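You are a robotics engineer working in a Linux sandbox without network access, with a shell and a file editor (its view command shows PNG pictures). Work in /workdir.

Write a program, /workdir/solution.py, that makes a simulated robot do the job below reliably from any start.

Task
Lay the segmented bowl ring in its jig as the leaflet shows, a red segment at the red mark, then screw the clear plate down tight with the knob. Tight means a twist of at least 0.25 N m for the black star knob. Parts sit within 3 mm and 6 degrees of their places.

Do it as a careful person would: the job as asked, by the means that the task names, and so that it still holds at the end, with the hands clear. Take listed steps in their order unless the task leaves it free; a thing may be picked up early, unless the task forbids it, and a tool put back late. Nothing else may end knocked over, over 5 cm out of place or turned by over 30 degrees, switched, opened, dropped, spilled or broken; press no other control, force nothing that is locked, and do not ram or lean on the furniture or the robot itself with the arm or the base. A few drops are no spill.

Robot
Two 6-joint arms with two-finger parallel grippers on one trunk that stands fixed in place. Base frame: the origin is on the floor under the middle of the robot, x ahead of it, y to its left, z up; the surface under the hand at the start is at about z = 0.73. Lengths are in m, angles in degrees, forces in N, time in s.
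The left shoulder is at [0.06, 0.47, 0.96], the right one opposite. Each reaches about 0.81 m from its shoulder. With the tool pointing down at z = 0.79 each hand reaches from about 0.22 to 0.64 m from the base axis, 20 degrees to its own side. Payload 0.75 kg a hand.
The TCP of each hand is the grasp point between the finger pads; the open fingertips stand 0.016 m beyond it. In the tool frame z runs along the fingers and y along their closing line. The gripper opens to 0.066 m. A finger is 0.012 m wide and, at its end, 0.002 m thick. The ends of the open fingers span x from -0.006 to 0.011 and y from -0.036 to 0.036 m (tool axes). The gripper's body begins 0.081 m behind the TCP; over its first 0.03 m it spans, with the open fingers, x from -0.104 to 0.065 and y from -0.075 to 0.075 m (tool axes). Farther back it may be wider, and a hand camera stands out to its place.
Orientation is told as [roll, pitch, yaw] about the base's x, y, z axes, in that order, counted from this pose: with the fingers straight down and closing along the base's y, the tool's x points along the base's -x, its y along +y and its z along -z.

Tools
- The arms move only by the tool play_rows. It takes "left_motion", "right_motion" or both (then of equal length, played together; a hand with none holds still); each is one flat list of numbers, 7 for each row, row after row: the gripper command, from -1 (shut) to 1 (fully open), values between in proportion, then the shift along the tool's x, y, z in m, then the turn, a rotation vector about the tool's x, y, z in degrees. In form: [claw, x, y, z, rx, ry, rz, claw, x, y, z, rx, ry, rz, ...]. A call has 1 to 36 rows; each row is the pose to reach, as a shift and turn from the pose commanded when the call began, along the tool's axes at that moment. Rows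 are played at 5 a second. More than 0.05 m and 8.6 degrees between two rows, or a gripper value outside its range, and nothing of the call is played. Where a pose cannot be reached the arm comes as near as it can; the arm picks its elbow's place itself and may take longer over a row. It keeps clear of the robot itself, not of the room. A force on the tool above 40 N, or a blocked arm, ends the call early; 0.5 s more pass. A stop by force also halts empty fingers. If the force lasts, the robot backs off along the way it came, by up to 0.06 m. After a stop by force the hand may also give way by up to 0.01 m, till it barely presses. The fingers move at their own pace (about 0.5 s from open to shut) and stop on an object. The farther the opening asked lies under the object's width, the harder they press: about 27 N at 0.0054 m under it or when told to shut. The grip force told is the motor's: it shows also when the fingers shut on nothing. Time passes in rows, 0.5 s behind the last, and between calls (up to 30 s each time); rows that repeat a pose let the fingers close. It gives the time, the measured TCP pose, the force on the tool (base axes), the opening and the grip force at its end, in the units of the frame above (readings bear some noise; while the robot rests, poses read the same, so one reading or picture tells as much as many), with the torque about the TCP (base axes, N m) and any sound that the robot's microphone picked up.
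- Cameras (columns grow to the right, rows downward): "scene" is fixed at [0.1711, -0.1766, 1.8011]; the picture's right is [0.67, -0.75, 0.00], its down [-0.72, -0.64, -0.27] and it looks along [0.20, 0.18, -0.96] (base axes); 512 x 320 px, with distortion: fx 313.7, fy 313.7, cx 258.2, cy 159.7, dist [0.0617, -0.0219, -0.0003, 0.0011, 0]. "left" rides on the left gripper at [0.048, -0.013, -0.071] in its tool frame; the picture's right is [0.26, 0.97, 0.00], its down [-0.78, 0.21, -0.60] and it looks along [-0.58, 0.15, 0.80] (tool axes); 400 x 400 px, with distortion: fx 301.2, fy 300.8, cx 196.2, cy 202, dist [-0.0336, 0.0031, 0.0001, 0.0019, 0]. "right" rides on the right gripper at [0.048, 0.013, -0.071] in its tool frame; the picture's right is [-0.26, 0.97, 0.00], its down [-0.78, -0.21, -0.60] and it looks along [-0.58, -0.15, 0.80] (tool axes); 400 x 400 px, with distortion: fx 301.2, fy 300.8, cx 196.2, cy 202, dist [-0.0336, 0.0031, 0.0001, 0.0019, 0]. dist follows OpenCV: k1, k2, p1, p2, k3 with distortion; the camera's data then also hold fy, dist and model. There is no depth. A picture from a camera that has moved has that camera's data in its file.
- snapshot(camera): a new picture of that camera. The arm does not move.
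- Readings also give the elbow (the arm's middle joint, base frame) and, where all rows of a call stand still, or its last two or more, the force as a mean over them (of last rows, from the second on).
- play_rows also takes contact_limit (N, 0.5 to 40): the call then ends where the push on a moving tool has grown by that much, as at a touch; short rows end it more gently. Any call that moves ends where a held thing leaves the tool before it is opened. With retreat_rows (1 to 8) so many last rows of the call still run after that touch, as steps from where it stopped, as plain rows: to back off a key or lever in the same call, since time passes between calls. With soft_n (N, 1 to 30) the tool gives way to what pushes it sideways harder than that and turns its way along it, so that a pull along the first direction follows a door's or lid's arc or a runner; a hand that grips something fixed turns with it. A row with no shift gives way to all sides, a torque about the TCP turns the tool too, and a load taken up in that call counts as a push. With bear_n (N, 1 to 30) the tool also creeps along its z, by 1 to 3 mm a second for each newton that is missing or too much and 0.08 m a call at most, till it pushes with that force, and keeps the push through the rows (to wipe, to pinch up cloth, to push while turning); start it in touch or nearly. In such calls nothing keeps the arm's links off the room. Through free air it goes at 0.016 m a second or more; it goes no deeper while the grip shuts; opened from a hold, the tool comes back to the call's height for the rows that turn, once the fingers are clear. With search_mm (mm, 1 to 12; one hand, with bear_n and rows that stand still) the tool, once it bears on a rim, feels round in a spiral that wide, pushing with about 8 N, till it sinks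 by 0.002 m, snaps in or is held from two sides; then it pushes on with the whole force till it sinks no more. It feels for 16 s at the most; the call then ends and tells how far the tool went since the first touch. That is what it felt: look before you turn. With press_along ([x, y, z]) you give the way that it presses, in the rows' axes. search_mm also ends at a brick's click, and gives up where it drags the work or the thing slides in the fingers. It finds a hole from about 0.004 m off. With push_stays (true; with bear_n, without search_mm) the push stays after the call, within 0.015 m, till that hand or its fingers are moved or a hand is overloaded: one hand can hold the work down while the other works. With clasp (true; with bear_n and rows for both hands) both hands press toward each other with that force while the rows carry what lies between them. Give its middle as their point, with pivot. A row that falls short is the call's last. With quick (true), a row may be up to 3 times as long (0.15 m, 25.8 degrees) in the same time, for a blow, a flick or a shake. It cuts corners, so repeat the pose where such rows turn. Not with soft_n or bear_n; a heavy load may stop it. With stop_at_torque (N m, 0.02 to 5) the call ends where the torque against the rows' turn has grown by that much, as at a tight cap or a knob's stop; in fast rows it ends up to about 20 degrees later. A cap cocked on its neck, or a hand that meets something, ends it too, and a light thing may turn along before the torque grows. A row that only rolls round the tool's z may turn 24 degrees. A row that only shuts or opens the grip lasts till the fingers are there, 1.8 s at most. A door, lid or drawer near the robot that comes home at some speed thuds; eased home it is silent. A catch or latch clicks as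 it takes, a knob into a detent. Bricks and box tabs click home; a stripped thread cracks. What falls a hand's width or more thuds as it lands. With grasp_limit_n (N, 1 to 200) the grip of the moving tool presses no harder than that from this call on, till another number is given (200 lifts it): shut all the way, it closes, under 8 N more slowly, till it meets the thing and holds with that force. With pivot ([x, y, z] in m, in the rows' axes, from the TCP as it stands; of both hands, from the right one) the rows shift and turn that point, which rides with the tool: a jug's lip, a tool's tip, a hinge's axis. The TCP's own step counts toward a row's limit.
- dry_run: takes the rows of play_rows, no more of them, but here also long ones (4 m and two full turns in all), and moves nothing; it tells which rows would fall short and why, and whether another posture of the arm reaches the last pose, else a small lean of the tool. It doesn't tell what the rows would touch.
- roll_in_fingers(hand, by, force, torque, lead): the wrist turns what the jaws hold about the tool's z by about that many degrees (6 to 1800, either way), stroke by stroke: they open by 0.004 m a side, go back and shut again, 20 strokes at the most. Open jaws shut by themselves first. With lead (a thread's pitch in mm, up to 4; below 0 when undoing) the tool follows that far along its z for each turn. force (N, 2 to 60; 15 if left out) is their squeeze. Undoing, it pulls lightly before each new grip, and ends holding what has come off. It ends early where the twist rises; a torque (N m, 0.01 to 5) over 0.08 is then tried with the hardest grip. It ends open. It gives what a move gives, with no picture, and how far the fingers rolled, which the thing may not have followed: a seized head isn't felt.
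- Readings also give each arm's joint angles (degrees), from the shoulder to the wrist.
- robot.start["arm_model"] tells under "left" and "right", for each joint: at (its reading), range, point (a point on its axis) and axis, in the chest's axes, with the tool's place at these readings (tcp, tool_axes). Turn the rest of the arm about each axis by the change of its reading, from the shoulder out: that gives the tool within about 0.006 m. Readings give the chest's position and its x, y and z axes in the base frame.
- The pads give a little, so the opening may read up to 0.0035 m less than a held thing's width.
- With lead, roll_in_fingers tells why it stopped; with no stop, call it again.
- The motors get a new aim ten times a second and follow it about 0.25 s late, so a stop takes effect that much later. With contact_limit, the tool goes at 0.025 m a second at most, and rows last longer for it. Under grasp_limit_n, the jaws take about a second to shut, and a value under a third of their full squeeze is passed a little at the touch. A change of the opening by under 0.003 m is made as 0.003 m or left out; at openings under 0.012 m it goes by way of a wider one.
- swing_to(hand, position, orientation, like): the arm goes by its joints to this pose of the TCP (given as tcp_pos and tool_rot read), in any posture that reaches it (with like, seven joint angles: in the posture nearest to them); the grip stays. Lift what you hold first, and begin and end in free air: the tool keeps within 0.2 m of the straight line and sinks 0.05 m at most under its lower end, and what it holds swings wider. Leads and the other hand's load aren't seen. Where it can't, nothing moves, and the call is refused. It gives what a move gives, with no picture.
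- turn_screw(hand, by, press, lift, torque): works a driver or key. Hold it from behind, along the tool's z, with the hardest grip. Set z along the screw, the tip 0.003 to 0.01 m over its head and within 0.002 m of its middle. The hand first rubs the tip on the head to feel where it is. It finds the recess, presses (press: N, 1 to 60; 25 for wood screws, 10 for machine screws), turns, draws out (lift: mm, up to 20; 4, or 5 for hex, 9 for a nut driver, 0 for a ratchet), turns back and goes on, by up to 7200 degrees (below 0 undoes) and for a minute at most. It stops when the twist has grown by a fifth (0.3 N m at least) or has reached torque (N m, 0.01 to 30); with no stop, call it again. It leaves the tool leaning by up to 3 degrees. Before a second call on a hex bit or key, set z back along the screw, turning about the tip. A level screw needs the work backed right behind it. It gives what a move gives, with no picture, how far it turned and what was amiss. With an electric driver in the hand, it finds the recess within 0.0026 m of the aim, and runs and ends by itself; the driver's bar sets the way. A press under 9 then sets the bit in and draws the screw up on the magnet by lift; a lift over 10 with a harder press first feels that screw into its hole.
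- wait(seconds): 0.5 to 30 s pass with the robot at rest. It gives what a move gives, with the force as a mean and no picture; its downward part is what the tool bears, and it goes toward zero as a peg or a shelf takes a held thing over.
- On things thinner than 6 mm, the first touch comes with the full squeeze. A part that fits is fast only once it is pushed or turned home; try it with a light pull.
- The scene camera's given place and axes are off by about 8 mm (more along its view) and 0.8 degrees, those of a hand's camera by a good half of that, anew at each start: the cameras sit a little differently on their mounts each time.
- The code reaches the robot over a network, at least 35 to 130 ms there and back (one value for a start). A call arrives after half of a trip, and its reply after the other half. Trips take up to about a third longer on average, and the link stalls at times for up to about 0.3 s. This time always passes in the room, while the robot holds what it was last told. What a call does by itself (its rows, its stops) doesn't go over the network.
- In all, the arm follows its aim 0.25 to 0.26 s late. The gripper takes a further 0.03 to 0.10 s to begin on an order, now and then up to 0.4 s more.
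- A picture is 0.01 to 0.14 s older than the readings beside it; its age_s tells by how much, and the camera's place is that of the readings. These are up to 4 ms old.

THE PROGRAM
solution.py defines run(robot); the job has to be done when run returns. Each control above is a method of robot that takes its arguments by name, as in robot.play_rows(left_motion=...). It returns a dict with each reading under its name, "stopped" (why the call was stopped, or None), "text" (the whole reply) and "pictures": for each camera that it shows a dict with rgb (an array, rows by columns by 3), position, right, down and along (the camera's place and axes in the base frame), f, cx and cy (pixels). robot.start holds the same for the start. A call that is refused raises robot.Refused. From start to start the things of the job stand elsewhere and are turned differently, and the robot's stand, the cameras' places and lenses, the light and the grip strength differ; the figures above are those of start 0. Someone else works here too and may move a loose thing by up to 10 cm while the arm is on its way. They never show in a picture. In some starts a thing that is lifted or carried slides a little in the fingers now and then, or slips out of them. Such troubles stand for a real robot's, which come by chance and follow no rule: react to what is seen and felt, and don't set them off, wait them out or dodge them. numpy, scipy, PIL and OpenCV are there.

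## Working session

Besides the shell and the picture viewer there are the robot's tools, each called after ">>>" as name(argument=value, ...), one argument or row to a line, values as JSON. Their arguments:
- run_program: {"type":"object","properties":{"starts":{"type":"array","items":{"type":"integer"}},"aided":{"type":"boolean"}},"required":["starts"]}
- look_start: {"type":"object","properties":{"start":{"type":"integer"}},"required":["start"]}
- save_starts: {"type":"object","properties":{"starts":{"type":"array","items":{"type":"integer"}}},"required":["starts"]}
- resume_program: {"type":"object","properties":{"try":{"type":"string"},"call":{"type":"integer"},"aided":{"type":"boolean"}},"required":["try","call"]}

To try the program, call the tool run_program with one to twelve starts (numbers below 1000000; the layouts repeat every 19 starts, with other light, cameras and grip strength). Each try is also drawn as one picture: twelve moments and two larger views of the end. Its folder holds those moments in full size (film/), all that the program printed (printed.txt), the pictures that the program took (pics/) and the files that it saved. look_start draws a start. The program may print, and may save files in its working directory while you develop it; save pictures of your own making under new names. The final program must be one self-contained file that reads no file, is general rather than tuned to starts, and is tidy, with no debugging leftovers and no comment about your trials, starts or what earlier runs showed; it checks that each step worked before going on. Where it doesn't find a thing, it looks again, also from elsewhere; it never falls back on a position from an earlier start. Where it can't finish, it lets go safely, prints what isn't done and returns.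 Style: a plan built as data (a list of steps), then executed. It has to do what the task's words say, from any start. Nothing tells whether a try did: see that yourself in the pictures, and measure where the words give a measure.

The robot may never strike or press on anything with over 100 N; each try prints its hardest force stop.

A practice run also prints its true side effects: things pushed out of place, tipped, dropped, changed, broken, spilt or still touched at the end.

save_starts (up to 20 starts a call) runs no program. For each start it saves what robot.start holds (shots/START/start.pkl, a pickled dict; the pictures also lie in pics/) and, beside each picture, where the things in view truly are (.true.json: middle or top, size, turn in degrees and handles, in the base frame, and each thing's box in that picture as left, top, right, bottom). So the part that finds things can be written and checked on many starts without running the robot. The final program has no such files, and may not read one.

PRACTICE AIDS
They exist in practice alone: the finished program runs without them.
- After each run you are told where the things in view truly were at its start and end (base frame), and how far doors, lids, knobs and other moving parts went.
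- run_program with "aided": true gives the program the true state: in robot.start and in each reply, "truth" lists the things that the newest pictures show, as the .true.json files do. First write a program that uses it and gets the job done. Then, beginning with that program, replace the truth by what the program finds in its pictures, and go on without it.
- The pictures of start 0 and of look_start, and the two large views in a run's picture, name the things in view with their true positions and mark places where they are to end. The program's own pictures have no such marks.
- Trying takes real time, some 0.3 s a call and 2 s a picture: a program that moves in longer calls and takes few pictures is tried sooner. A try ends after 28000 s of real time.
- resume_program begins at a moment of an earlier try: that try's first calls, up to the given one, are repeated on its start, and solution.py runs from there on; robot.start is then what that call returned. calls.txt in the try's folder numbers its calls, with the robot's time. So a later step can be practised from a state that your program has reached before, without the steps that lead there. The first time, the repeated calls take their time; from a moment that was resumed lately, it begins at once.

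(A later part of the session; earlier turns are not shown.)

```bash
cd /workdir && cat src/50_arm.py src/60_planning.py
```

```text
# ---------------------------------------------------------------- the arms

FINGER_POINTS = np.r_[FINGER, cloud(FINGER, 5 * MM), KNUCKLE]
BODY_POINTS = np.concatenate([cloud(block(*spans).corners, 14 * MM) for spans in [
    ((-30, 30), (-78, 78), (-115, -78)), ((25, 72), (-35, 35), (-110, -60)),
    ((-112, -30), (-30, 30), (-135, -93)), ((-45, 45), (-45, 45), (-240, -115))]])
WIDE_OPEN, SHUT = 66 * MM, 0.0
HEADROOM, TRUNK_FRONT, TRUNK_TOP = 0.46, 0.18, 0.849


@cache
def hand_points(opening):
    return np.concatenate([*both_fingers(FINGER_POINTS, opening), BODY_POINTS])


HAND_HULL = hand_points(WIDE_OPEN)[::3]


def rates(function, q):
    """How the pose that function gives changes with each joint."""
    here = function(q)
    return np.stack([gap(function(q + step), here) / 1e-5 for step in np.eye(6) * 1e-5], axis=1)


class Arm:
    """One arm with its gripper and camera.

    Friction leaves each joint short of its command, by an amount that depends on the way it last
    moved. The arm learns these lags as it goes and adds them to its commands.
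    """
    ONSET = np.array([0.15, 0.05, 0.5, 1, 1, 1]) * DEG
    LEARNING = np.array([0.3, 0.6, 0.25, 0.15, 0.15, 0.15])
    ROLL_FRICTION = 0.07

    def __init__(self, robot, side, bench):
        self.robot, self.side, self.bench = robot, side, bench
        self.read(robot.start)
        self.command, self.in_step, self.jaws = self.q, False, WIDE_OPEN
        self.lag = np.array([[0.14, 3.0, 0.7, 0.3, 0.25, 0.3], [-0.17, 0.3, -0.05, -0.3, -0.3, -0.3]]) * DEG
        self.thing, self.in_hand, self.bench_hue = None, None, None
        mount = inverse(read_tool(side, robot.start)) @ camera_pose(robot.start["pictures"][side])
        self.cal = Calibration(side, mount, shift(0.45, 0, BENCH_Z))

    @property
    def tool(self):
        return self.cal.tool(self.q)

    @property
    def twist(self):
        """The torque about the vertical that resists a clockwise turn of the hand."""
        return self.reply[self.side + "_wrist_torque"][2] - self.ROLL_FRICTION

    def read(self, reply):
        """Take in a reply. The joint angles are refined by the tool's pose, which is told with more digits."""
        q = np.delete(reply[self.side + "_joint angles"], 2) * DEG * JOINT_SENSE[self.side]
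        weight = 1 / np.r_[[0.05 * DEG] * 3, [0.1 * MM] * 3]
        slopes = rates(lambda q: forward(self.side, q), q) * weight[:, None]
        pull = slopes.T @ (weight * gap(read_tool(self.side, reply), forward(self.side, q)))
        self.q = q + np.linalg.solve(slopes.T @ slopes + np.eye(6) / (0.1 * DEG) ** 2, pull)
        self.opening, self.reply = reply[self.side + "_grip_width"], reply

    def look(self):
        picture = self.robot.snapshot(camera=self.side)["pictures"][self.side]
        view = View(picture, self.tool @ self.cal.mount, self.bench_hue)
        view.cover_fingers(self.tool, self.opening, 4 if self.cal.sightings else 20)
        return view

    def points(self):
        """Points on the hand and on what it holds, in the tool's frame."""
        load = [carry(self.in_hand, cloud(solid.corners, 10 * MM)) for solid in self.thing.model.shape] if self.thing else []
        return np.concatenate([hand_points(round(max(self.opening, self.jaws), 3)), *load])

    def reaches(self, tool, spare=0):
        """Whether the joints allow this pose, with the hand under the shelf and off the robot's body."""
        if not within_limits(self.cal.joints(tool), spare) or carry(tool, [0, 0, -HAND])[2] > HEADROOM:
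            return False
        points = carry(self.cal.jig @ tool, HAND_HULL)
        on_trunk = (points[:, 0] < TRUNK_FRONT) & (points[:, 2] < TRUNK_TOP)
        return not (on_trunk | (np.linalg.norm((points - SHOULDERS[self.side])[:, :2], axis=1) < 0.11)).any()

    def wrist_reach(self, q):
        return np.linalg.norm((carry(forward(self.side, q), [0, 0, -HAND]) - SHOULDERS[self.side])[:2])

    def lag_scale(self, q):
        """The shoulder's lag grows with the load on it."""
        return np.array([1, max(self.wrist_reach(q), 0.3) / 0.55, 1, 1, 1, 1])

    def order(self, command, action, **arguments):
        """Have the robot make a motion that ends at the joint command."""
        try:
            self.read(action(**arguments))
        except self.robot.Refused as refusal:
            raise Trouble(f"a motion of the {self.side} arm was refused: {refusal}") from refusal
        self.command = command
        stop = self.reply["stopped"] or next((key for key in self.reply if "out of reach" in key or "would meet" in key), None)
        if stop:
            self.command, self.in_step = self.q - self.lag.mean(axis=0) * self.lag_scale(self.q), False
            raise Stopped(f"the {self.side} arm stopped: {stop}")

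    def swing(self, q):
        """Go to q by the joints; this also brings the robot's command in step with ours."""
        tool = forward(self.side, q)
        self.order(q, self.robot.swing_to, hand=self.side, position=tool[:3, 3].tolist(),
                   orientation=Rotation.from_matrix((tool @ DOWN)[:3, :3]).as_euler("xyz", degrees=True).tolist(),
                   like=np.insert(q * JOINT_SENSE[self.side] / DEG, 2, 0).tolist())
        self.in_step = True

    def play(self, commands):
        """Play joint commands as rows."""
        if not self.in_step:
            with suppress(Trouble):
                self.swing(self.command)
        queue, last = [], self.command
        for command in commands:
            step = abs(gap(forward(self.side, command), forward(self.side, last)))
            count = int(max(np.linalg.norm(step[:3]) / (7.5 * DEG), np.linalg.norm(step[3:]) / 0.043)) + 1
            queue += list(np.linspace(last, command, count + 1)[1:])
            last = command
        while queue:
            batch, queue = queue[:36], queue[36:]
            origin = inverse(forward(self.side, self.command))
            steps = [gap(origin @ forward(self.side, command), np.eye(4)) for command in batch]
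            rows = [[2 * self.jaws / WIDE_OPEN - 1, *step[3:], *step[:3] / DEG] for step in steps]
            self.order(batch[-1], self.robot.play_rows, **{self.side + "_motion": np.ravel(rows).tolist()})

    def follow(self, path, free=True):
        """Lead the joints along path. Unless the way is free, nothing is learnt from where they end."""
        commands, at, way = [], self.q, np.zeros(6)
        for q in path:
            way, at = np.clip(way + (q - at) / self.ONSET, -1, 1), q
            shares = np.array([1 - way, 1 + way]) / 2
            commands.append(q - (shares * self.lag).sum(axis=0) * self.lag_scale(q))
        self.play(commands + commands[-1:])
        if free and self.in_step:
            surprise = np.clip((self.q - at) / self.lag_scale(at), -DEG, DEG)
            self.lag += self.LEARNING * surprise * shares / (shares ** 2).sum(axis=0)

    def move(self, target, free=True):
        """Go straight to target."""
        start = self.tool
        step = gap(target, start)
        count = int(max(np.linalg.norm(step[3:]) / (12 * MM), np.linalg.norm(step[:3]) / (4 * DEG))) + 1
        path = [self.cal.joints(nudged(start, step * share)) for share in np.linspace(0, 1, count + 1)[1:]]
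        self.follow([np.clip(q, JOINT_LOW - SPARE, JOINT_HIGH + SPARE) for q in path], free)

    def offset_joints(self, q, offset):
        """Joint angles that shift the fingertips by offset from where q has them, with the wrist as in q."""
        def tip(q):
            return self.cal.tool(q) @ shift(*FINGERTIP)

        goal, q = tip(q)[:3, 3] + offset, q.copy()
        for _ in range(3):
            q[:3] += np.linalg.solve(rates(tip, q)[3:, :3], goal - tip(q)[:3, 3])
        return np.clip(q, JOINT_LOW - SPARE, JOINT_HIGH + SPARE)

    def glide(self, target, *offsets, free=True):
        """Go through offsets from target. The wrist, whose play is the worst, keeps the angles it has at target."""
        final, path = self.cal.joints(target), [self.q]
        if not within_limits(final, SPARE):
            raise Trouble(f"the {self.side} arm does not reach its aim")
        for offset in offsets:
            q = self.offset_joints(final, offset)
            count = int(np.linalg.norm(gap(self.cal.tool(q), self.cal.tool(path[-1]))[3:]) / (6 * MM)) + 1
            path += list(np.linspace(path[-1], q, count + 1)[1:])
        self.follow(path[1:], free)

    def settle(self, target):
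        """Go to target, and once more where friction has left the hand off it."""
        for _ in range(3):
            if np.linalg.norm(gap(target, self.tool)[3:]) > 3 * MM:
                self.glide(target, UP * 0, free=False)

    def rise(self, height):
        """Go straight up, out of touch with things."""
        self.follow([self.offset_joints(self.q, UP * share * height) for share in (0.1, 0.25, 0.5, 0.75, 1)])

    def travel(self, goal):
        """Go to the joint angles goal, lifting the arm over whatever is in the way."""
        clearance, points = self.bench.terrain(14 * MM, floor=HUB_TOP), self.points()
        margin = 12 * MM if len(self.cal.sightings) > 3 else 60 * MM
        way = gap(self.cal.tool(goal), self.tool)
        count = int(max(abs(goal - self.q).max() / (5.5 * DEG), np.linalg.norm(way[3:]) / 0.025)) + 2
        path = self.q + (goal - self.q) * (0.5 - 0.5 * np.cos(np.linspace(0, np.pi, count + 2)))[:, None]
        lifts = np.zeros(len(path))
        for k, q in enumerate(path):
            while lifts[k] < 40 * DEG and clearance(carry(self.cal.tool(q - [0, lifts[k], 0, 0, 0, 0]), points)) < margin:
                lifts[k] += 0.5 * DEG
        path[:, 1] -= maximum_filter1d(lifts, 3)
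        self.follow([*path, goal])

    def grip(self, opening):
        """Open or shut the fingers. The arm may spring back as they let go, which stops the first order."""
        self.jaws = min(opening, WIDE_OPEN)
        try:
            self.play([self.command] * 3)
        except Stopped:
            self.play([self.command] * 3)

    def park(self):
        goal = backward(self.side, shift(0.28, SHOULDERS[self.side][1], 0.99) @ DOWN)
        if abs(goal - self.q).max() > 8 * DEG:
            self.travel(goal) if self.in_step or self.cal.sightings else self.swing(goal)

    def vantages(self, point, distance):
        """Joint angles from which the camera looks at point, each with how far it is from a close, steep view."""
        sight = unit(self.cal.mount[:3, :3] @ [0, -0.1, 1])
        clearance, points = self.bench.terrain(14 * MM), self.points()
        for yaw, lean, farther in product(np.arange(0, 360, 12) * DEG, np.arange(-18, 43, 12) * DEG, (1, 1.35)):
            attitude = turn(2, yaw) @ turn(1, lean) @ DOWN
            tool = shift(*point) @ attitude @ shift(*(-distance * farther * sight - self.cal.mount[:3, 3]))
            if self.reaches(tool) and clearance(carry(tool, points)) > 25 * MM:
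                yield self.cal.joints(tool), np.arccos(-carry(attitude, sight)[2]) + farther - 1


# ---------------------------------------------------------------- choosing grasps

REGRASP_COST = 3.0
LEANS = (-25 * DEG, 40 * DEG)


@dataclass(eq=False)
class Grasp:
    """The tool's pose in a thing's frame, the thing's width there, and how wide the fingers come."""
    tool: np.ndarray
    width: float
    opening: float
    cost: float

    @property
    def stance(self):
        """What stays the same when the grasp is turned about the vertical."""
        return *self.tool[2].round(4), self.opening


def lean_cost(lean):
    """The tool leans toward the side away from its camera when lean is positive; that keeps the view."""
    return (lean / (25 * DEG if lean > 0 else 15 * DEG)) ** 2


def leaning(lean, depth, ahead=0.0):
    """The tool's pose with its fingertips' lower corner at the height depth, closing along y."""
    return shift(-ahead, 0, depth + 5 * MM * abs(np.sin(lean))) @ turn(1, lean) @ DOWN @ shift(*-FINGERTIP)


def segment_grasps(depth, opening, cost):
    """Across the parallel faces, with the tool leaning along them."""
    return [Grasp(turn(2, yaw) @ leaning(lean, depth, 8 * MM * lean / (40 * DEG)), SEG_WIDTH - MM, opening, cost + lean_cost(lean))
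            for yaw, lean in product((0, np.pi), np.linspace(*LEANS, 14))]


def end_grasps(depth, cost):
    """Across a segment's slanted ends; good enough to move it to a better place."""
    return [Grasp(turn(2, yaw) @ leaning(lean, depth), 34.5 * MM, 48 * MM, cost + lean_cost(lean))
            for yaw, lean in product((np.pi / 2, -np.pi / 2), np.arange(-25, 36, 5) * DEG)]


def round_grasps(depth, step, opening, cost):
    """Across the plate's hub or the knob's head."""
    return [Grasp(turn(2, np.pi / 2 + yaw) @ leaning(lean, depth), 37 * MM, opening, cost + 3 * lean_cost(lean))
            for yaw, lean in product(np.arange(0, 360, step) * DEG, np.arange(-20, 36, 5) * DEG)]


LAYING_GRASPS = segment_grasps(-2 * MM, 40 * MM, 0) + segment_grasps(-2 * MM, 33 * MM, 0.8)
GRASPS = {UPRIGHT: LAYING_GRASPS + segment_grasps(5.6 * MM, 33 * MM, 3) + end_grasps(-3 * MM, 4) + end_grasps(5.6 * MM, 7),
          FLAT_PLATE: round_grasps(7.5 * MM, 20, 56 * MM, 0),
          STANDING_KNOB: round_grasps(11 * MM, 36, 56 * MM, 0) + round_grasps(16.6 * MM, 36, 48 * MM, 3)}


def rescue_grasps():
    """For a segment that lies anyhow. One that has toppled is best taken aslant, so that it can be stood up again."""
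    grasps = []
    for flip, (depth, cost) in product((turn(1, 0), turn(1, np.pi)), ((3 * MM, 0), (-3 * MM, 3))):
        tip = DOWN @ shift(*-FINGERTIP) @ shift(0, 0, depth)
        for yaw, lean in product((0, np.pi), np.arange(-60, 81, 10) * DEG):
            aslant = ((lean - np.clip(lean, *LEANS)) / (20 * DEG)) ** 2
            grasps += [Grasp(flip @ turn(2, yaw) @ turn(1, lean) @ tip, SEG_WIDTH - MM, 42 * MM, cost + aslant),
                       Grasp(flip @ turn(2, yaw + np.pi / 2) @ turn(1, lean) @ tip, 36.5 * MM, 54 * MM, cost + aslant + 2)]
        grasps += [Grasp(flip @ turn(0, np.pi / 2) @ turn(1, lean) @ tip, SEG_HEIGHT - MM, 38 * MM, cost + 14)
                   for lean in np.arange(0, 360, 15) * DEG]
    return grasps


RESCUE_GRASPS = {UPRIGHT: rescue_grasps(), FLAT_PLATE: round_grasps(12 * MM, 20, 62 * MM, 0),
                 STANDING_KNOB: GRASPS[STANDING_KNOB]}


def aligned(frame, like, model):
    """Of the frames that tell the same pose of a symmetric thing, the one nearest to like."""
    twins = [turn(2, angle) for angle in np.arange(0, 2 * np.pi, model.period)] + [turn(1, np.pi)] * (model is UPRIGHT)
    return max((frame @ twin for twin in twins), key=lambda twin: (twin[:3, :3] * like[:3, :3]).sum())


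def can_grasp(arm, frame, grasp, clearance):
    tool = frame @ grasp.tool
    return arm.reaches(tool) and clearance(carry(tool, hand_points(grasp.opening))) > 1.2 * MM


def can_take(arm, thing, grasp, clearance):
    """As can_grasp, but not in a way that has failed twice on this thing."""
    alike = [arm is other and np.linalg.norm(gap(grasp.tool, tried.tool)[:3]) < 12 * DEG for other, tried in thing.failures]
    return sum(alike) < 2 and can_grasp(arm, thing.frame, grasp, clearance)


def direct_pick(bench, things, wanted, dearest):
    """The cheapest (arm, thing, grasp) that takes one of things in one of the wanted ways, or None."""
    clearances = {thing: bench.terrain(2 * MM, thing) for thing in things}
    return next(((arm, thing, grasp) for (cost, arm, grasp), thing in product(wanted, things)
                 if cost <= dearest and can_take(arm, thing, grasp, clearances[thing])), None)


def staging(bench, things, arms, wanted, dearest):
    """(arm, thing, grasp, frame) that sets one of things down where it can be taken in a wanted way, or None."""
    ways = list({(arm, grasp.stance): (arm, grasp) for cost, arm, grasp in wanted if cost <= dearest}.values())
    yaws, plans = np.arange(0, 360, 18) * DEG, []
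    for thing in things:
        near, wide = bench.terrain(2 * MM, thing), bench.terrain(10 * MM, thing)
        takes = sorted(((arm, grasp) for arm, grasp in product(arms, GRASPS[thing.model])
                        if can_take(arm, thing, grasp, near)), key=lambda take: take[1].cost)
        for spot in bench.free_spots(thing.place, thing.model.radius, thing) if takes else []:
            frames = {yaw: shift(*spot, 0) @ turn(2, yaw) @ thing.model.rest for yaw in yaws}
            good = [yaw for yaw in yaws if any(
                all(can_grasp(arm, frames[yaw] @ slack, grasp, wide) for slack in SLACK) for arm, grasp in ways)]
            good = [yaw for yaw in yaws if any(abs(wrap(yaw - other, thing.model.period)) < DEG for other in good)]
            plan = next(((arm, thing, grasp, frames[yaw]) for (arm, grasp), yaw in product(takes, good)
                         if can_grasp(arm, frames[yaw], grasp, wide)), None)
            if plan:
                plans.append((plan[2].cost + 3 * np.linalg.norm(spot - thing.place[:2]), plan))
                break
    return min(plans, key=lambda plan: plan[0])[1] if plans else None


def rescue(bench, thing, arms):
    """The best (arm, thing, grasp) to lift a thing that lies anyhow, or None."""
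    def cost(grasp):
        across, closing, pointing = (thing.frame @ grasp.tool)[2, :3]
        return grasp.cost + lean_cost(np.arctan2(across, -pointing)) + (closing / 0.2) ** 2

    clearance = bench.terrain(2 * MM, thing)
    return next(((arm, thing, grasp) for grasp, arm in product(sorted(RESCUE_GRASPS[thing.model], key=cost), arms)
                 if cost(grasp) < 22 and can_take(arm, thing, grasp, clearance)), None)


def landing(model, in_hand):
    """The pose over the origin in which a held thing is set down: as level as the tool's lean allows."""
    frames = {lean: leaning(lean, 0) @ in_hand for lean in np.linspace(*LEANS, 66)}
    frame = frames[min(frames, key=lambda lean: np.arccos(min(abs(frames[lean][2, 2]), 1)) + 0.2 * abs(lean))]
    lowest = min(carry(frame, solid.corners)[:, 2].min() for solid in model.shape)
    return shift(*-frame[:2, 3], -lowest) @ frame


def set_aside(bench, arm):
    """A free place near the hand where it can stand the thing that it holds."""
    rest, clearance = landing(arm.thing.model, arm.in_hand), bench.terrain(10 * MM)
    grasp = Grasp(inverse(arm.in_hand), arm.opening, round(arm.opening + 14 * MM, 3), 0)
    yaws = sorted(np.arange(-180, 180, 20) * DEG, key=abs) + heading(arm.tool @ arm.in_hand @ inverse(rest))
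    for spot, yaw in product(bench.free_spots(arm.tool[:3, 3], arm.thing.model.radius + 8 * MM), yaws):
        frame = shift(*spot, 0) @ turn(2, yaw) @ rest
        if can_grasp(arm, frame, grasp, clearance):
            return frame
    raise Trouble(f"there is no place to put the {arm.thing.kind} part down")


SLACK = [np.eye(4), shift(5 * MM, 5 * MM, 0) @ turn(2, 5 * DEG), shift(-5 * MM, -5 * MM, 0) @ turn(2, -5 * DEG),
         shift(5 * MM, -5 * MM, 0), shift(-5 * MM, 5 * MM, 0)]


def seat(slot, tilt, skew):
    """Pose of a segment in its slot, tilted toward the stud about its inner bottom edge and skewed along the ring."""
    edge = shift(0, SEG_WIDTH / 2, -SEG_HEIGHT / 2)
    return (slot_pose(slot) @ edge @ shift(0, -4 * MM * np.tan(tilt), 0) @ turn(0, -tilt) @ inverse(edge)
            @ turn(1, skew))


def entry_offset(slot, tilt):
    """How far outward a segment comes down; one that goes between two others is then wedged inward."""
    return -slot_pose(slot)[:3, 1] * (6 * MM + 13 * MM * np.tan(tilt)) * (slot % 2)


def seating(arm, tool, slot, clearance, skews=(0,), spare=0):
    """(tilt, tool pose) that comes nearest to laying a segment flat with the tool so placed on it, or None."""
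    points = hand_points(SEG_WIDTH + 11 * MM)
    points = points[points[:, 2] < -8 * MM]
    for tilt, skew in sorted(product(np.arange(0, 23, 2) * DEG, skews), key=lambda way: way[0] + 3 * abs(way[1])):
        target = seat(slot, tilt, skew) @ tool
        if (arm.reaches(target, spare) and arm.reaches(shift(*entry_offset(slot, tilt) / 2) @ target, spare)
                and clearance(carry(target, points)) > 1.5 * MM):
            return tilt, target
    return None


def ways_to_lay(bench, arms, slot):
    """(cost, arm, grasp) for each way to bring a segment into a slot, the cheapest first."""
    ways, clearance = [], bench.terrain(4 * MM)
    for arm, grasp in product(arms, LAYING_GRASPS):
        found = seating(arm, grasp.tool, slot, clearance)
        if found:
            tilt, target = found
            stretch = max(arm.cal.joints(target)[1] - 62 * DEG, 0) / (8 * DEG)
            ways.append((grasp.cost * (1.5 if slot % 2 else 1) + tilt / (2.5 * DEG) + stretch, arm, grasp))
    return sorted(ways, key=lambda way: way[0])


def on_stud(height, yaw):
    return shift(0, 0, height) @ turn(2, yaw)


def sweep(arm, tool, height, spare):
    """The longest clockwise run of headings through which an arm can turn a thing on the stud."""
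    yaws = np.arange(0, -720, -4) * DEG
    reached = np.tile([arm.reaches(on_stud(height, yaw) @ tool, spare) for yaw in yaws[:90]], 2)
    run = max((list(run) for fine, run in groupby(range(180), reached.__getitem__) if fine), key=len, default=[])
    surplus = max(len(run) - 55, 0) // 2
    return yaws[run[surplus:len(run) - surplus]]


def ways_to_centre(arms, model, height):
    """(cost, arm, grasp) for each way to bring the plate or the knob onto the stud, the cheapest first."""
    stances = {grasp.stance: grasp.tool for grasp in GRASPS[model]}
    fine = {(arm, stance) for arm, stance in product(arms, stances) if len(sweep(arm, stances[stance], height, -SPARE)) > 8}
    ways = [(grasp.cost, arm, grasp) for arm, grasp in product(arms, GRASPS[model]) if (arm, grasp.stance) in fine]
    return sorted(ways, key=lambda way: way[0])


def way_to_screw(arms):
    """(arm, tool's pose on the knob, headings of a stroke): long strokes with little lean."""
    ways = []
    for arm, lean in product(arms, np.arange(-35, 36, 5) * DEG):
        tool = leaning(lean, 11 * MM, FINGERTIP[0])
        yaws = sweep(arm, tool, KNOB_END, -SPARE)
        if len(yaws) > 8:
            ways.append((np.ptp(yaws) - 5 * abs(lean), arm, tool, yaws))
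    if not ways:
        raise Trouble("no arm can turn the knob")
    return max(ways, key=lambda way: way[0])[1:]
```

```bash
cd /workdir && cat src/70_job.py
```

```text
# ---------------------------------------------------------------- the job

class Job:
    def __init__(self, robot):
        self.bench = Bench()
        self.arms = [Arm(robot, side, self.bench) for side in ("right", "left")]
        self.distances = cycle((0.24, 0.18, 0.21, 0.27, 0.16))

    def other(self, arm):
        return self.arms[arm is self.arms[0]]

    def look_at(self, arm, point, distance, choose=None):
        """A picture of point from the steepest vantage that is near at hand, or None if there is none."""
        def plain(q, slant):
            return slant + 0.1 * abs(q - arm.q).max()

        vantages = list(arm.vantages(np.r_[point, 0][:3], distance))
        if not vantages:
            return None
        self.other(arm).park()
        arm.travel(min(vantages, key=lambda vantage: (choose or plain)(*vantage))[0])
        return arm.look()

    def find_jig(self):
        """Find the jig roughly: from where the hands are, else from a row of other places."""
        places = [None] + [(x, y) for x in (0, -0.12) for y in (0, -0.18, 0.18)]
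        for place, arm in product(places, self.arms):
            view = arm.look() if place is None else self.look_at(arm, place, 0.3)
            if view:
                frame, score, marked = spot_jig(view, (0, 0), 0.36, 0)
                fit = fit_body(view, jig_edges, frame, spread(4 * DEG, 20 * MM), (12, 8, 6, 4, 3, 2))
                if score > 0.4 and marked and fit.hits > 120 and fit.share > 0.7:
                    jig = arm.cal.jig @ frame
                    for each in self.arms:
                        each.cal = Calibration(each.side, each.cal.told_mount, jig)
                    return
        raise Trouble("the jig was not found")

    def calibrate(self, side):
        """Look at the jig from varied postures till the arm's errors are known."""
        arm, tried = self.arms[side == "left"], []

        def novel(q, slant):
            apart = min((np.linalg.norm((q - old) * [2, 1, 1, 1.5, 1.5, 0.5]) for old in tried), default=0)
            return 0.5 * slant + 3 * max(slant - 40 * DEG, 0) - apart

        for distance in (0.28, 0.22, 0.26, 0.2) * 3:
            view = self.look_at(arm, (0, 0, RIM_TOP), distance, novel)
            if view is None:
                continue
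            tried.append(arm.q)
            in_tool = View(view.picture, arm.cal.told_mount)
            fingers = fit_body(in_tool, finger_edges(arm.opening), arm.cal.told_mount @ inverse(arm.cal.mount),
                               spread(0.5 * DEG, 5 * MM), (30, 20, 10, 5, 3, 2))
            if fingers.share > 0.7:
                arm.cal.add_fingers(fingers)
            guess, _, marked = spot_jig(view, (0, 0), 0.16, 0)
            guess = guess if marked else shift(*guess[:3, 3])
            fit = fit_body(view, jig_edges, guess, spread(4 * DEG, 20 * MM), (12, 8, 6, 4, 3, 2))
            if fit.hits > 120 and fit.share > 0.7 and abs(heading(fit.frame)) < 14 * DEG:
                arm.cal.add_sighting(arm.q, fit, view.frame)
                arm.cal.solve()
            if len(arm.cal.sightings) >= 7:
                return
        if len(arm.cal.sightings) < 4:
            raise Trouble(f"the {arm.side} arm could not be calibrated")

    def looks(self, chance, distances, fallen=None):
        """Take stock again and again, each time where unseen parts are likeliest to lie by the map chance."""
        for distance in distances:
            point = self.bench.grid.reshape(-1, 2)[cv2.GaussianBlur(chance, (0, 0), 22).argmax()]
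            chance = chance * (1 - 0.8 * self.bench.bell(point, 0.05))
            arm = self.nearest_arm(point)
            if view := self.look_at(arm, point, distance):
                if arm.bench_hue is None:
                    arm.bench_hue = view.bench_hue = bench_hue(view)
                chance[self.bench.scan(view) & (abs(self.bench.grid - point).max(axis=-1) < 0.7 * distance)] *= 0.08
                self.bench.take_stock(view, point, 0.75 * distance, dict.fromkeys(MODELS.values()), fallen)
            yield

    def survey(self):
        """Look over the bench till the whole kit has shown."""
        chance = self.bench.worktop() * (abs(self.bench.grid).max(axis=-1) > BOARD_HALF)
        for count, _ in enumerate(self.looks(chance, [0.3] * 12 + [0.24] * 16), 1):
            if count >= 8 and not self.bench.having("lost"):
                return

    def search(self, thing):
        """Look for a lost thing, first round where it was last and then farther off."""
        chance = self.bench.bell(thing.place, 0.06) + 0.02 * self.bench.worktop()
        for _ in self.looks(chance, islice(self.distances, 30), thing.kind):
            if thing.state == "astray" and (view := self.look_at(self.nearest_arm(thing.place), thing.place, 0.14)):
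                self.bench.confirm(view, thing)
            if thing.state != "lost":
                return
        thing.state = "missing"

    def gather(self, kind):
        """The loose parts of a kind, once the lost parts are looked for and those astray are stood on the bench."""
        for _ in range(12):
            rescues = (rescue(self.bench, thing, self.arms) for thing in self.bench.having("astray"))
            if lost := self.bench.having("lost"):
                self.search(lost[0])
            elif plan := next(filter(None, rescues), None):
                self.pick(*plan)
                self.put_down(plan[0], set_aside(self.bench, plan[0]))
            else:
                break
        if not self.bench.having("loose", kind=kind):
            for thing in self.bench.having("astray", "missing", kind=kind):
                thing.state = "lost"
            raise Trouble(f"no {kind} part was found that can be used")
        return self.bench.having("loose", kind=kind)

    def nearest_arm(self, point):
        return min(self.arms, key=lambda arm: np.linalg.norm(carry(arm.cal.jig, np.r_[point, 0][:3]) - SHOULDERS[arm.side]))

    def nearest_hand(self):
        """The arm whose hand is nearest to the stud."""
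        return min(self.arms, key=lambda arm: np.linalg.norm(arm.tool[:2, 3]))

    # ------------------------------------------------------------ taking and letting go

    def pick(self, arm, thing, grasp):
        """Take a loose thing and lift it."""
        thing.failures.append((arm, grasp))
        self.other(arm).park()
        arm.jaws = WIDE_OPEN
        arm.travel(arm.offset_joints(arm.cal.joints(thing.frame @ grasp.tool), UP * 45 * MM))
        believed = thing.frame
        if not self.bench.confirm(arm.look(), thing):
            raise Trouble(f"the {thing.kind} part was not where it had been")
        thing.frame = aligned(thing.frame, believed, thing.model)
        target, moved = thing.frame @ grasp.tool, gap(thing.frame, believed)
        if np.linalg.norm(moved[3:]) > 12 * MM or np.linalg.norm(moved[:3]) > 15 * DEG or not arm.reaches(target, SPARE / 2):
            raise Trouble(f"the {thing.kind} part lies otherwise than it seemed")
        arm.jaws = grasp.opening
        arm.glide(target, UP * 30 * MM)
        arm.glide(target, UP * 19 * MM)
        arm.glide(target, UP * 0, free=False)
        if arm.tool[2, 3] - target[2, 3] > 4.5 * MM:
            raise Trouble(f"the fingers did not get down beside the {thing.kind} part")
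        arm.grip(SHUT)
        centred = grasp.tool.copy()
        centred[:3, 3] += centred[:3, :3] @ (carry(inverse(target), arm.tool[:3, 3]) * [1, 0, 1])
        arm.thing, arm.in_hand, thing.state = thing, inverse(centred), "held"
        if abs(arm.opening - grasp.width) > 3.5 * MM:
            self.let_go(arm, arm.opening + 10 * MM, "lost")
            raise Trouble(f"the {thing.kind} part did not come between the fingers as it should")
        arm.rise(32 * MM)
        self.check_hold(arm, arm.look())
        thing.failures.clear()

    def check_hold(self, arm, view):
        """Measure how the held thing lies between the fingers. Tells whether it could be made out."""
        if arm.opening < 12 * MM:
            raise Trouble(f"the {arm.thing.kind} part slipped out")
        in_tool = View(view.picture, arm.cal.mount)
        fingers = [Solid(corners) for corners in both_fingers(FINGER, arm.opening + MM)]
        down = np.r_[0, 0, 0, -arm.tool[2, :3]] * [1, 1, 1, 1, 0, 1]
        pinched = spread((0.5 * DEG, 0, 0.5 * DEG), (0, 0.3 * MM, 0))
        sliding = spread((0, 1.2 * DEG, 0), (1.2 * MM, 0, MM)) + np.outer(down, down) * (2 * MM) ** 2
        best = None
        for slid, looseness in [(0, 1), (3 * MM, 2), (6 * MM, 4), (0, 16)]:
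            fit = fit_body(in_tool, arm.thing.model.edges_of, nudged(arm.in_hand, down * slid),
                           pinched + sliding * looseness, (11, 8, 6, 6), fingers)
            best = fit if best is None or fit.share > best.share + 0.15 else best
            if best.share > 0.7:
                break
        if best.share > 0.5:
            arm.in_hand = best.frame
        return best.share > 0.5

    def let_go(self, arm, opening, state):
        thing = arm.thing
        thing.frame, thing.state = arm.tool @ arm.in_hand, state
        arm.thing = None
        arm.grip(opening)
        arm.rise(38 * MM)

    def put_down(self, arm, frame):
        """Stand the held thing on the bench at frame. One that is let go aslant has to be looked for."""
        thing, opening = arm.thing, arm.opening + 14 * MM
        arm.travel(arm.offset_joints(arm.cal.joints(frame @ inverse(arm.in_hand)), UP * 38 * MM))
        self.check_hold(arm, arm.look())
        arm.glide(frame @ inverse(arm.in_hand), UP * 10 * MM)
        arm.glide(frame @ inverse(arm.in_hand), UP * -MM, free=False)
        self.let_go(arm, opening, "loose" if frame[2, 2] > np.cos(5 * DEG) else "lost")
        thing.frame = frame

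    def fetch(self, kind, wanted):
        """Get a part of a kind into a hand by one of the wanted (cost, arm, grasp); returns that arm.

        Where no part lies so that it can be taken that way, one is first set down so that it can.
        """
        if not wanted:
            raise Trouble(f"no arm reaches the place of the {kind} part")
        cheapest = wanted[0][0]
        for _ in range(3):
            things = self.gather(kind)
            plan = (direct_pick(self.bench, things, wanted, cheapest + REGRASP_COST)
                    or staging(self.bench, things, self.arms, wanted, cheapest + 0.7)
                    or direct_pick(self.bench, things, wanted, np.inf)
                    or staging(self.bench, things, self.arms, wanted, cheapest + REGRASP_COST + 0.1)
                    or staging(self.bench, things, self.arms, wanted, np.inf))
            if plan is None:
                raise Trouble(f"no {kind} part can be grasped")
            arm, thing, grasp, *stopover = plan
            self.pick(arm, thing, grasp)
            if not stopover:
                return arm
            self.put_down(arm, *stopover)
        raise Trouble(f"the {kind} part could not be brought within reach")

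    def sight_jig(self, arm, view):
        """Where the jig shows in a close picture; the arm's calibration learns from it too."""
        blockers = [STUD, *self.bench.blockers()]
        if arm.thing:
            blockers += [solid.at(arm.tool @ arm.in_hand) for solid in arm.thing.model.shape[-1:]]
        fit = fit_body(view, jig_edges, np.eye(4), spread(0.5 * DEG, 2 * MM), (7, 5, 3, 2), blockers)
        if fit.hits > 40 and fit.share > 0.6:
            arm.cal.add_sighting(arm.q, fit, view.frame)
            arm.cal.solve()
            view.frame = arm.tool @ arm.cal.mount
            fit = fit_body(view, jig_edges, np.eye(4), spread(0.12 * DEG, 0.6 * MM), (3, 2), blockers)
            return fit.frame
        return np.eye(4)

    # ------------------------------------------------------------ the ring

    def lay(self, colour, slot):
        """Put a segment of that colour into its slot."""
        arm = self.fetch(colour, ways_to_lay(self.bench, self.arms, slot))
        thing = arm.thing
        if not any(self.insert(arm, slot) for _ in range(3)):
            raise Trouble(f"the {colour} segment does not go into its slot")
        self.let_go(arm, SEG_WIDTH + 11 * MM, "fitted")
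        thing.frame = slot_pose(slot)
        arm.grip(55 * MM)
        views = chain([arm.look()], (self.look_at(arm, thing.place, distance) for distance in (0.16, 0.22)))
        if not any(self.seated(arm, thing, view) for view in views if view):
            thing.state = "lost"
            raise Trouble(f"the {colour} segment does not sit in its slot")

    def seated(self, arm, thing, view):
        """Whether a picture shows a segment where it is meant to be."""
        meant = self.sight_jig(arm, view) @ thing.frame
        fit = fit_body(view, segment_edges, meant, spread(2 * DEG, 2 * MM), (12, 8, 5, 3, 3), self.bench.blockers(thing))
        miss = gap(fit.frame, meant)
        debug("   seated", fit.hits, round(fit.share, 2), gap(inverse(meant) @ fit.frame, np.eye(4)) / np.r_[[DEG] * 3, [MM] * 3])
        return fit.share > 0.5 and np.linalg.norm(miss[3:]) < 3 * MM and np.linalg.norm(miss[:3]) < 6 * DEG

    def insert(self, arm, slot):
        """Lower the held segment into its slot. Tells whether it got to the bottom."""
        def approach():
            found = seating(arm, inverse(arm.in_hand), slot, clearance, np.arange(-4, 5, 2) * DEG, SPARE / 2)
            if found is None:
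                raise Trouble(f"the {arm.thing.kind} segment cannot be laid as it is held")
            return *found, entry_offset(slot, found[0])

        outward, sideways, clearance = -slot_pose(slot)[:3, 1], slot_pose(slot)[:3, 0], self.bench.terrain(2 * MM)
        tilt, target, entry = approach()
        arm.travel(arm.offset_joints(arm.cal.joints(target), entry + UP * 34 * MM))
        view = arm.look()
        if not self.check_hold(arm, view):
            raise Trouble(f"the {arm.thing.kind} segment cannot be made out between the fingers")
        jig = self.sight_jig(arm, view)
        tilt, target, entry = approach()
        target = jig @ target
        for lift in (29 * MM, 26 * MM):
            arm.glide(target, entry + UP * lift)
        arm.glide(target, entry + UP * 9 * MM, free=not slot % 2)
        if arm.tool[2, 3] - target[2, 3] > 16 * MM:
            debug("landed")
            arm.rise(15 * MM)
            return False
        wedged = outward * max(SEG_HEIGHT * np.sin(tilt) - 2.3 * MM, 0) * (slot % 2)
        if slot % 2:
            arm.glide(target, wedged + UP * 8 * MM, free=False)
        arm.glide(target, wedged, UP * -MM, free=False)
        debug(f"slot {slot} {arm.side} tilt {tilt / DEG:.0f} left", gap(arm.tool, target)[3:] / MM)
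        for size in (1.5 * MM, 3 * MM):
            if arm.tool[2, 3] - target[2, 3] > 2.8 * MM:
                arm.glide(target, *(way * size - UP * MM for way in (-outward, sideways, outward, -sideways, -outward, 0)), free=False)
                debug("  wiggled", gap(arm.tool, target)[3:] / MM)
        down = arm.tool[2, 3] - target[2, 3] < 2.8 * MM
        if not down:
            arm.rise(30 * MM)
        return down

    # ------------------------------------------------------------ the clamp

    def onto_stud(self, arm, depth, end, share):
        """Set the held thing level on the stud, that deep, from where it is to go down to the height end.

        Its heading lies that share of the way along the arm's sweep. Returns the rest of the sweep.
        """
        thing, yaws = arm.thing, sweep(arm, inverse(arm.in_hand), end, 0)
        if len(yaws) < 4:
            raise Trouble(f"the {thing.kind} cannot be brought to the stud as it is held")
        yaws = yaws[round(share * len(yaws)):]
        frame = on_stud(STUD_TOP - depth, yaws[0])
        arm.travel(arm.offset_joints(arm.cal.joints(frame @ inverse(arm.in_hand)), UP * (depth + 26 * MM)))
        for lift in (18 * MM, 11 * MM):
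            arm.glide(frame @ inverse(arm.in_hand), UP * (depth + lift))
            view = arm.look()
            if not self.check_hold(arm, view):
                raise Trouble(f"the {thing.kind} cannot be made out between the fingers")
            jig = self.sight_jig(arm, view)
        target = jig @ frame @ inverse(arm.in_hand)
        for lift in (7 * MM, 4 * MM):
            arm.glide(target, UP * (depth + lift))
        debug("over", gap(arm.tool, target)[3:] / MM - UP * depth / MM)
        for size in (0, 1.5 * MM, 3 * MM):
            circle = star(size, 0, 0, 8)[:8 if size else 0]
            arm.glide(target, *(circle - UP * 3 * MM), UP * -3 * MM, free=False)
            view = arm.look()
            self.check_hold(arm, view)
            miss = gap(inverse(self.sight_jig(arm, view)) @ arm.tool @ arm.in_hand, frame)[3:]
            debug("in", gap(arm.tool, target)[3:] / MM, miss / MM)
            if np.linalg.norm(miss[:2]) < 2.2 * MM and miss[2] < 0.62 * depth:
                thing.frame, thing.state, arm.thing = frame, "fitted", None
                return yaws
        raise Trouble(f"the {thing.kind} does not go onto the stud")

    def thread_plate(self):
        self.onto_stud(self.fetch("plate", ways_to_centre(self.arms, FLAT_PLATE, RING_TOP)), 7 * MM, RING_TOP, 0.5)

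    def lower_plate(self):
        """Lower the plate along the stud. Where it sticks, letting go of it sets it straight."""
        arm, plate = self.nearest_hand(), self.bench.having("fitted", kind="plate")[0]
        tool, yaw = inverse(arm.in_hand), heading(plate.frame)
        for _ in range(4):
            heights = np.arange(plate.place[2] - 6 * MM, RING_TOP - 7 * MM, -6 * MM).clip(RING_TOP - MM)
            for height in heights if arm.jaws == SHUT else ():
                arm.move(on_stud(height, yaw) @ tool, free=False)
                plate.frame = on_stud((arm.tool @ arm.in_hand)[2, 3], yaw)
                debug("lower", round(height / MM), gap(arm.tool @ arm.in_hand, on_stud(height, yaw)) / np.r_[[DEG] * 3, [MM] * 3])
                if plate.place[2] > height + 7 * MM:
                    break
            arm.grip(56 * MM)
            fit = fit_body(arm.look(), plate_edges, on_stud(RING_TOP, yaw), spread(0.3 * DEG, 2 * MM), (9, 6, 4))
            debug("plate", fit.share, fit.frame[:3, 3] / MM)
            if fit.share > 0.55 and abs(fit.frame[2, 3] - RING_TOP) < 3.5 * MM:
                plate.frame = on_stud(RING_TOP, yaw)
                return arm.rise(38 * MM)
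            arm.move(plate.frame @ tool, free=False)
            arm.grip(SHUT)
        raise Trouble("the plate does not come down on the ring")

    def stroke(self, arm, knob, tool, yaws):
        """Turn the gripped knob through the headings, feeling the twist after each step. Tells whether it is tight."""
        yaw, twist = yaws[0], 0.0
        while yaw > yaws[-1] + DEG and twist < TIGHT:
            far_up = knob.place[2] > KNOB_END + 2.5 * MM
            step = min((3 if twist > 0.12 else 30 if far_up else 10) * DEG, yaw - yaws[-1])
            between = np.linspace(yaw, yaw - step, int(step / (6 * DEG)) + 2)[1:]
            arm.follow([arm.cal.joints(on_stud(knob.place[2] - 2 * MM * far_up, angle) @ tool) for angle in between], free=False)
            yaw, twist = yaw - step, arm.twist
            knob.frame = on_stud(max(knob.place[2] - PITCH * step / (2 * np.pi), KNOB_END), 0)
            (print if twist >= TIGHT else debug)("twist %.2f at %.0f" % (twist, (yaws[0] - yaw) / DEG), (arm.tool @ inverse(tool))[:3, 3] / MM, round(knob.place[2] / MM, 1), arm.opening)
            if twist >= TIGHT and far_up:
                raise Trouble("the knob jams before it is down")
        return twist >= TIGHT

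    def start_knob(self):
        """Set the knob on the stud and give it its first turn."""
        arm = self.fetch("knob", ways_to_centre(self.arms, STANDING_KNOB, KNOB_START))
        knob = arm.thing
        yaws = self.onto_stud(arm, STUD_TOP - KNOB_START, KNOB_START, 0.1)
        self.stroke(arm, knob, inverse(arm.in_hand), yaws[:-1])
        arm.grip(56 * MM)
        arm.rise(38 * MM)

    def screw_down(self):
        """Turn the knob stroke by stroke till it is tight."""
        arm, tool, yaws = way_to_screw(self.arms)
        debug("screw", arm.side, np.arccos(-tool[2, 2]) / DEG, np.ptp(yaws) / DEG)
        knob = self.bench.having("fitted", kind="knob")[0]
        self.other(arm).park()
        arm.jaws = 56 * MM
        target = on_stud(knob.place[2], yaws[0]) @ tool
        arm.travel(arm.offset_joints(arm.cal.joints(target), UP * 32 * MM))
        self.sight_jig(arm, arm.look())
        for lift in (18 * MM, 6 * MM):
            arm.glide(target, UP * lift)
        for _ in range(int(10 * 2 * np.pi / np.ptp(yaws))):
            arm.settle(on_stud(knob.place[2], yaws[0]) @ tool)
            arm.grip(SHUT)
            if abs(arm.opening - 2 * KNOB_RADIUS) > 4 * MM:
                raise Trouble("the knob is not between the fingers")
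            tight = self.stroke(arm, knob, tool, yaws)
            arm.grip(52 * MM)
            if tight:
                return arm.rise(35 * MM)
            arm.follow([arm.cal.joints(on_stud(knob.place[2], yaw) @ tool) for yaw in yaws[::2][::-1]], free=False)
        raise Trouble("the knob does not get tight")

    # ------------------------------------------------------------ getting out of trouble

    def recover(self):
        """Lift the hands out of touch and empty them."""
        for arm in self.arms:
            if not arm.thing and (arm.jaws == SHUT or arm.opening < arm.jaws - 3 * MM):
                arm.grip(arm.opening + 14 * MM if arm.jaws == SHUT else max(arm.opening - 5 * MM, 5 * MM))
            if arm.cal.sightings and carry(arm.tool, FINGERTIP)[2] < 0.09:
                arm.rise(40 * MM)
            if arm.thing and arm.opening < 12 * MM:
                self.let_go(arm, WIDE_OPEN, "lost")
            elif arm.thing:
                self.put_down(arm, set_aside(self.bench, arm))

    def withdraw(self):
        self.recover()
        for arm in self.arms:
            arm.park()

    def attempt(self, action, *arguments):
        """Carry out one step; after trouble, get clear and try it anew."""
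        for count in range(TRIES):
            try:
                if count:
                    self.recover()
                return action(self, *arguments)
            except Trouble as trouble:
                print("Trying again:", trouble)
        raise Trouble("too many tries failed")


TRIES = 6
PLAN = [
    ("find the jig", Job.find_jig),
    ("calibrate the right arm", Job.calibrate, "right"),
    ("calibrate the left arm", Job.calibrate, "left"),
    ("find the parts", Job.survey),
    *[(f"lay a {colour} segment in slot {slot}", Job.lay, colour, slot)
      for colour, slots in [("red", (0, 4, 8)), ("dark", (6, 2, 10)), ("pale", (7, 5, 9, 3, 11, 1))] for slot in slots],
    ("thread the plate on the stud", Job.thread_plate),
    ("lower the plate onto the ring", Job.lower_plate),
    ("start the knob on the stud", Job.start_knob),
    ("screw the knob down tight", Job.screw_down),
]


def run(robot):
    job = Job(robot)
    for index, (title, *step) in enumerate(PLAN):
        try:
            job.attempt(*step)
        except Trouble as trouble:
            print(f"Gave up ({trouble}). Not done:", "; ".join(title for title, *_ in PLAN[index:]))
            break
    try:
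        job.attempt(Job.withdraw)
    except Trouble as trouble:
        print("The hands could not be withdrawn:", trouble)
```

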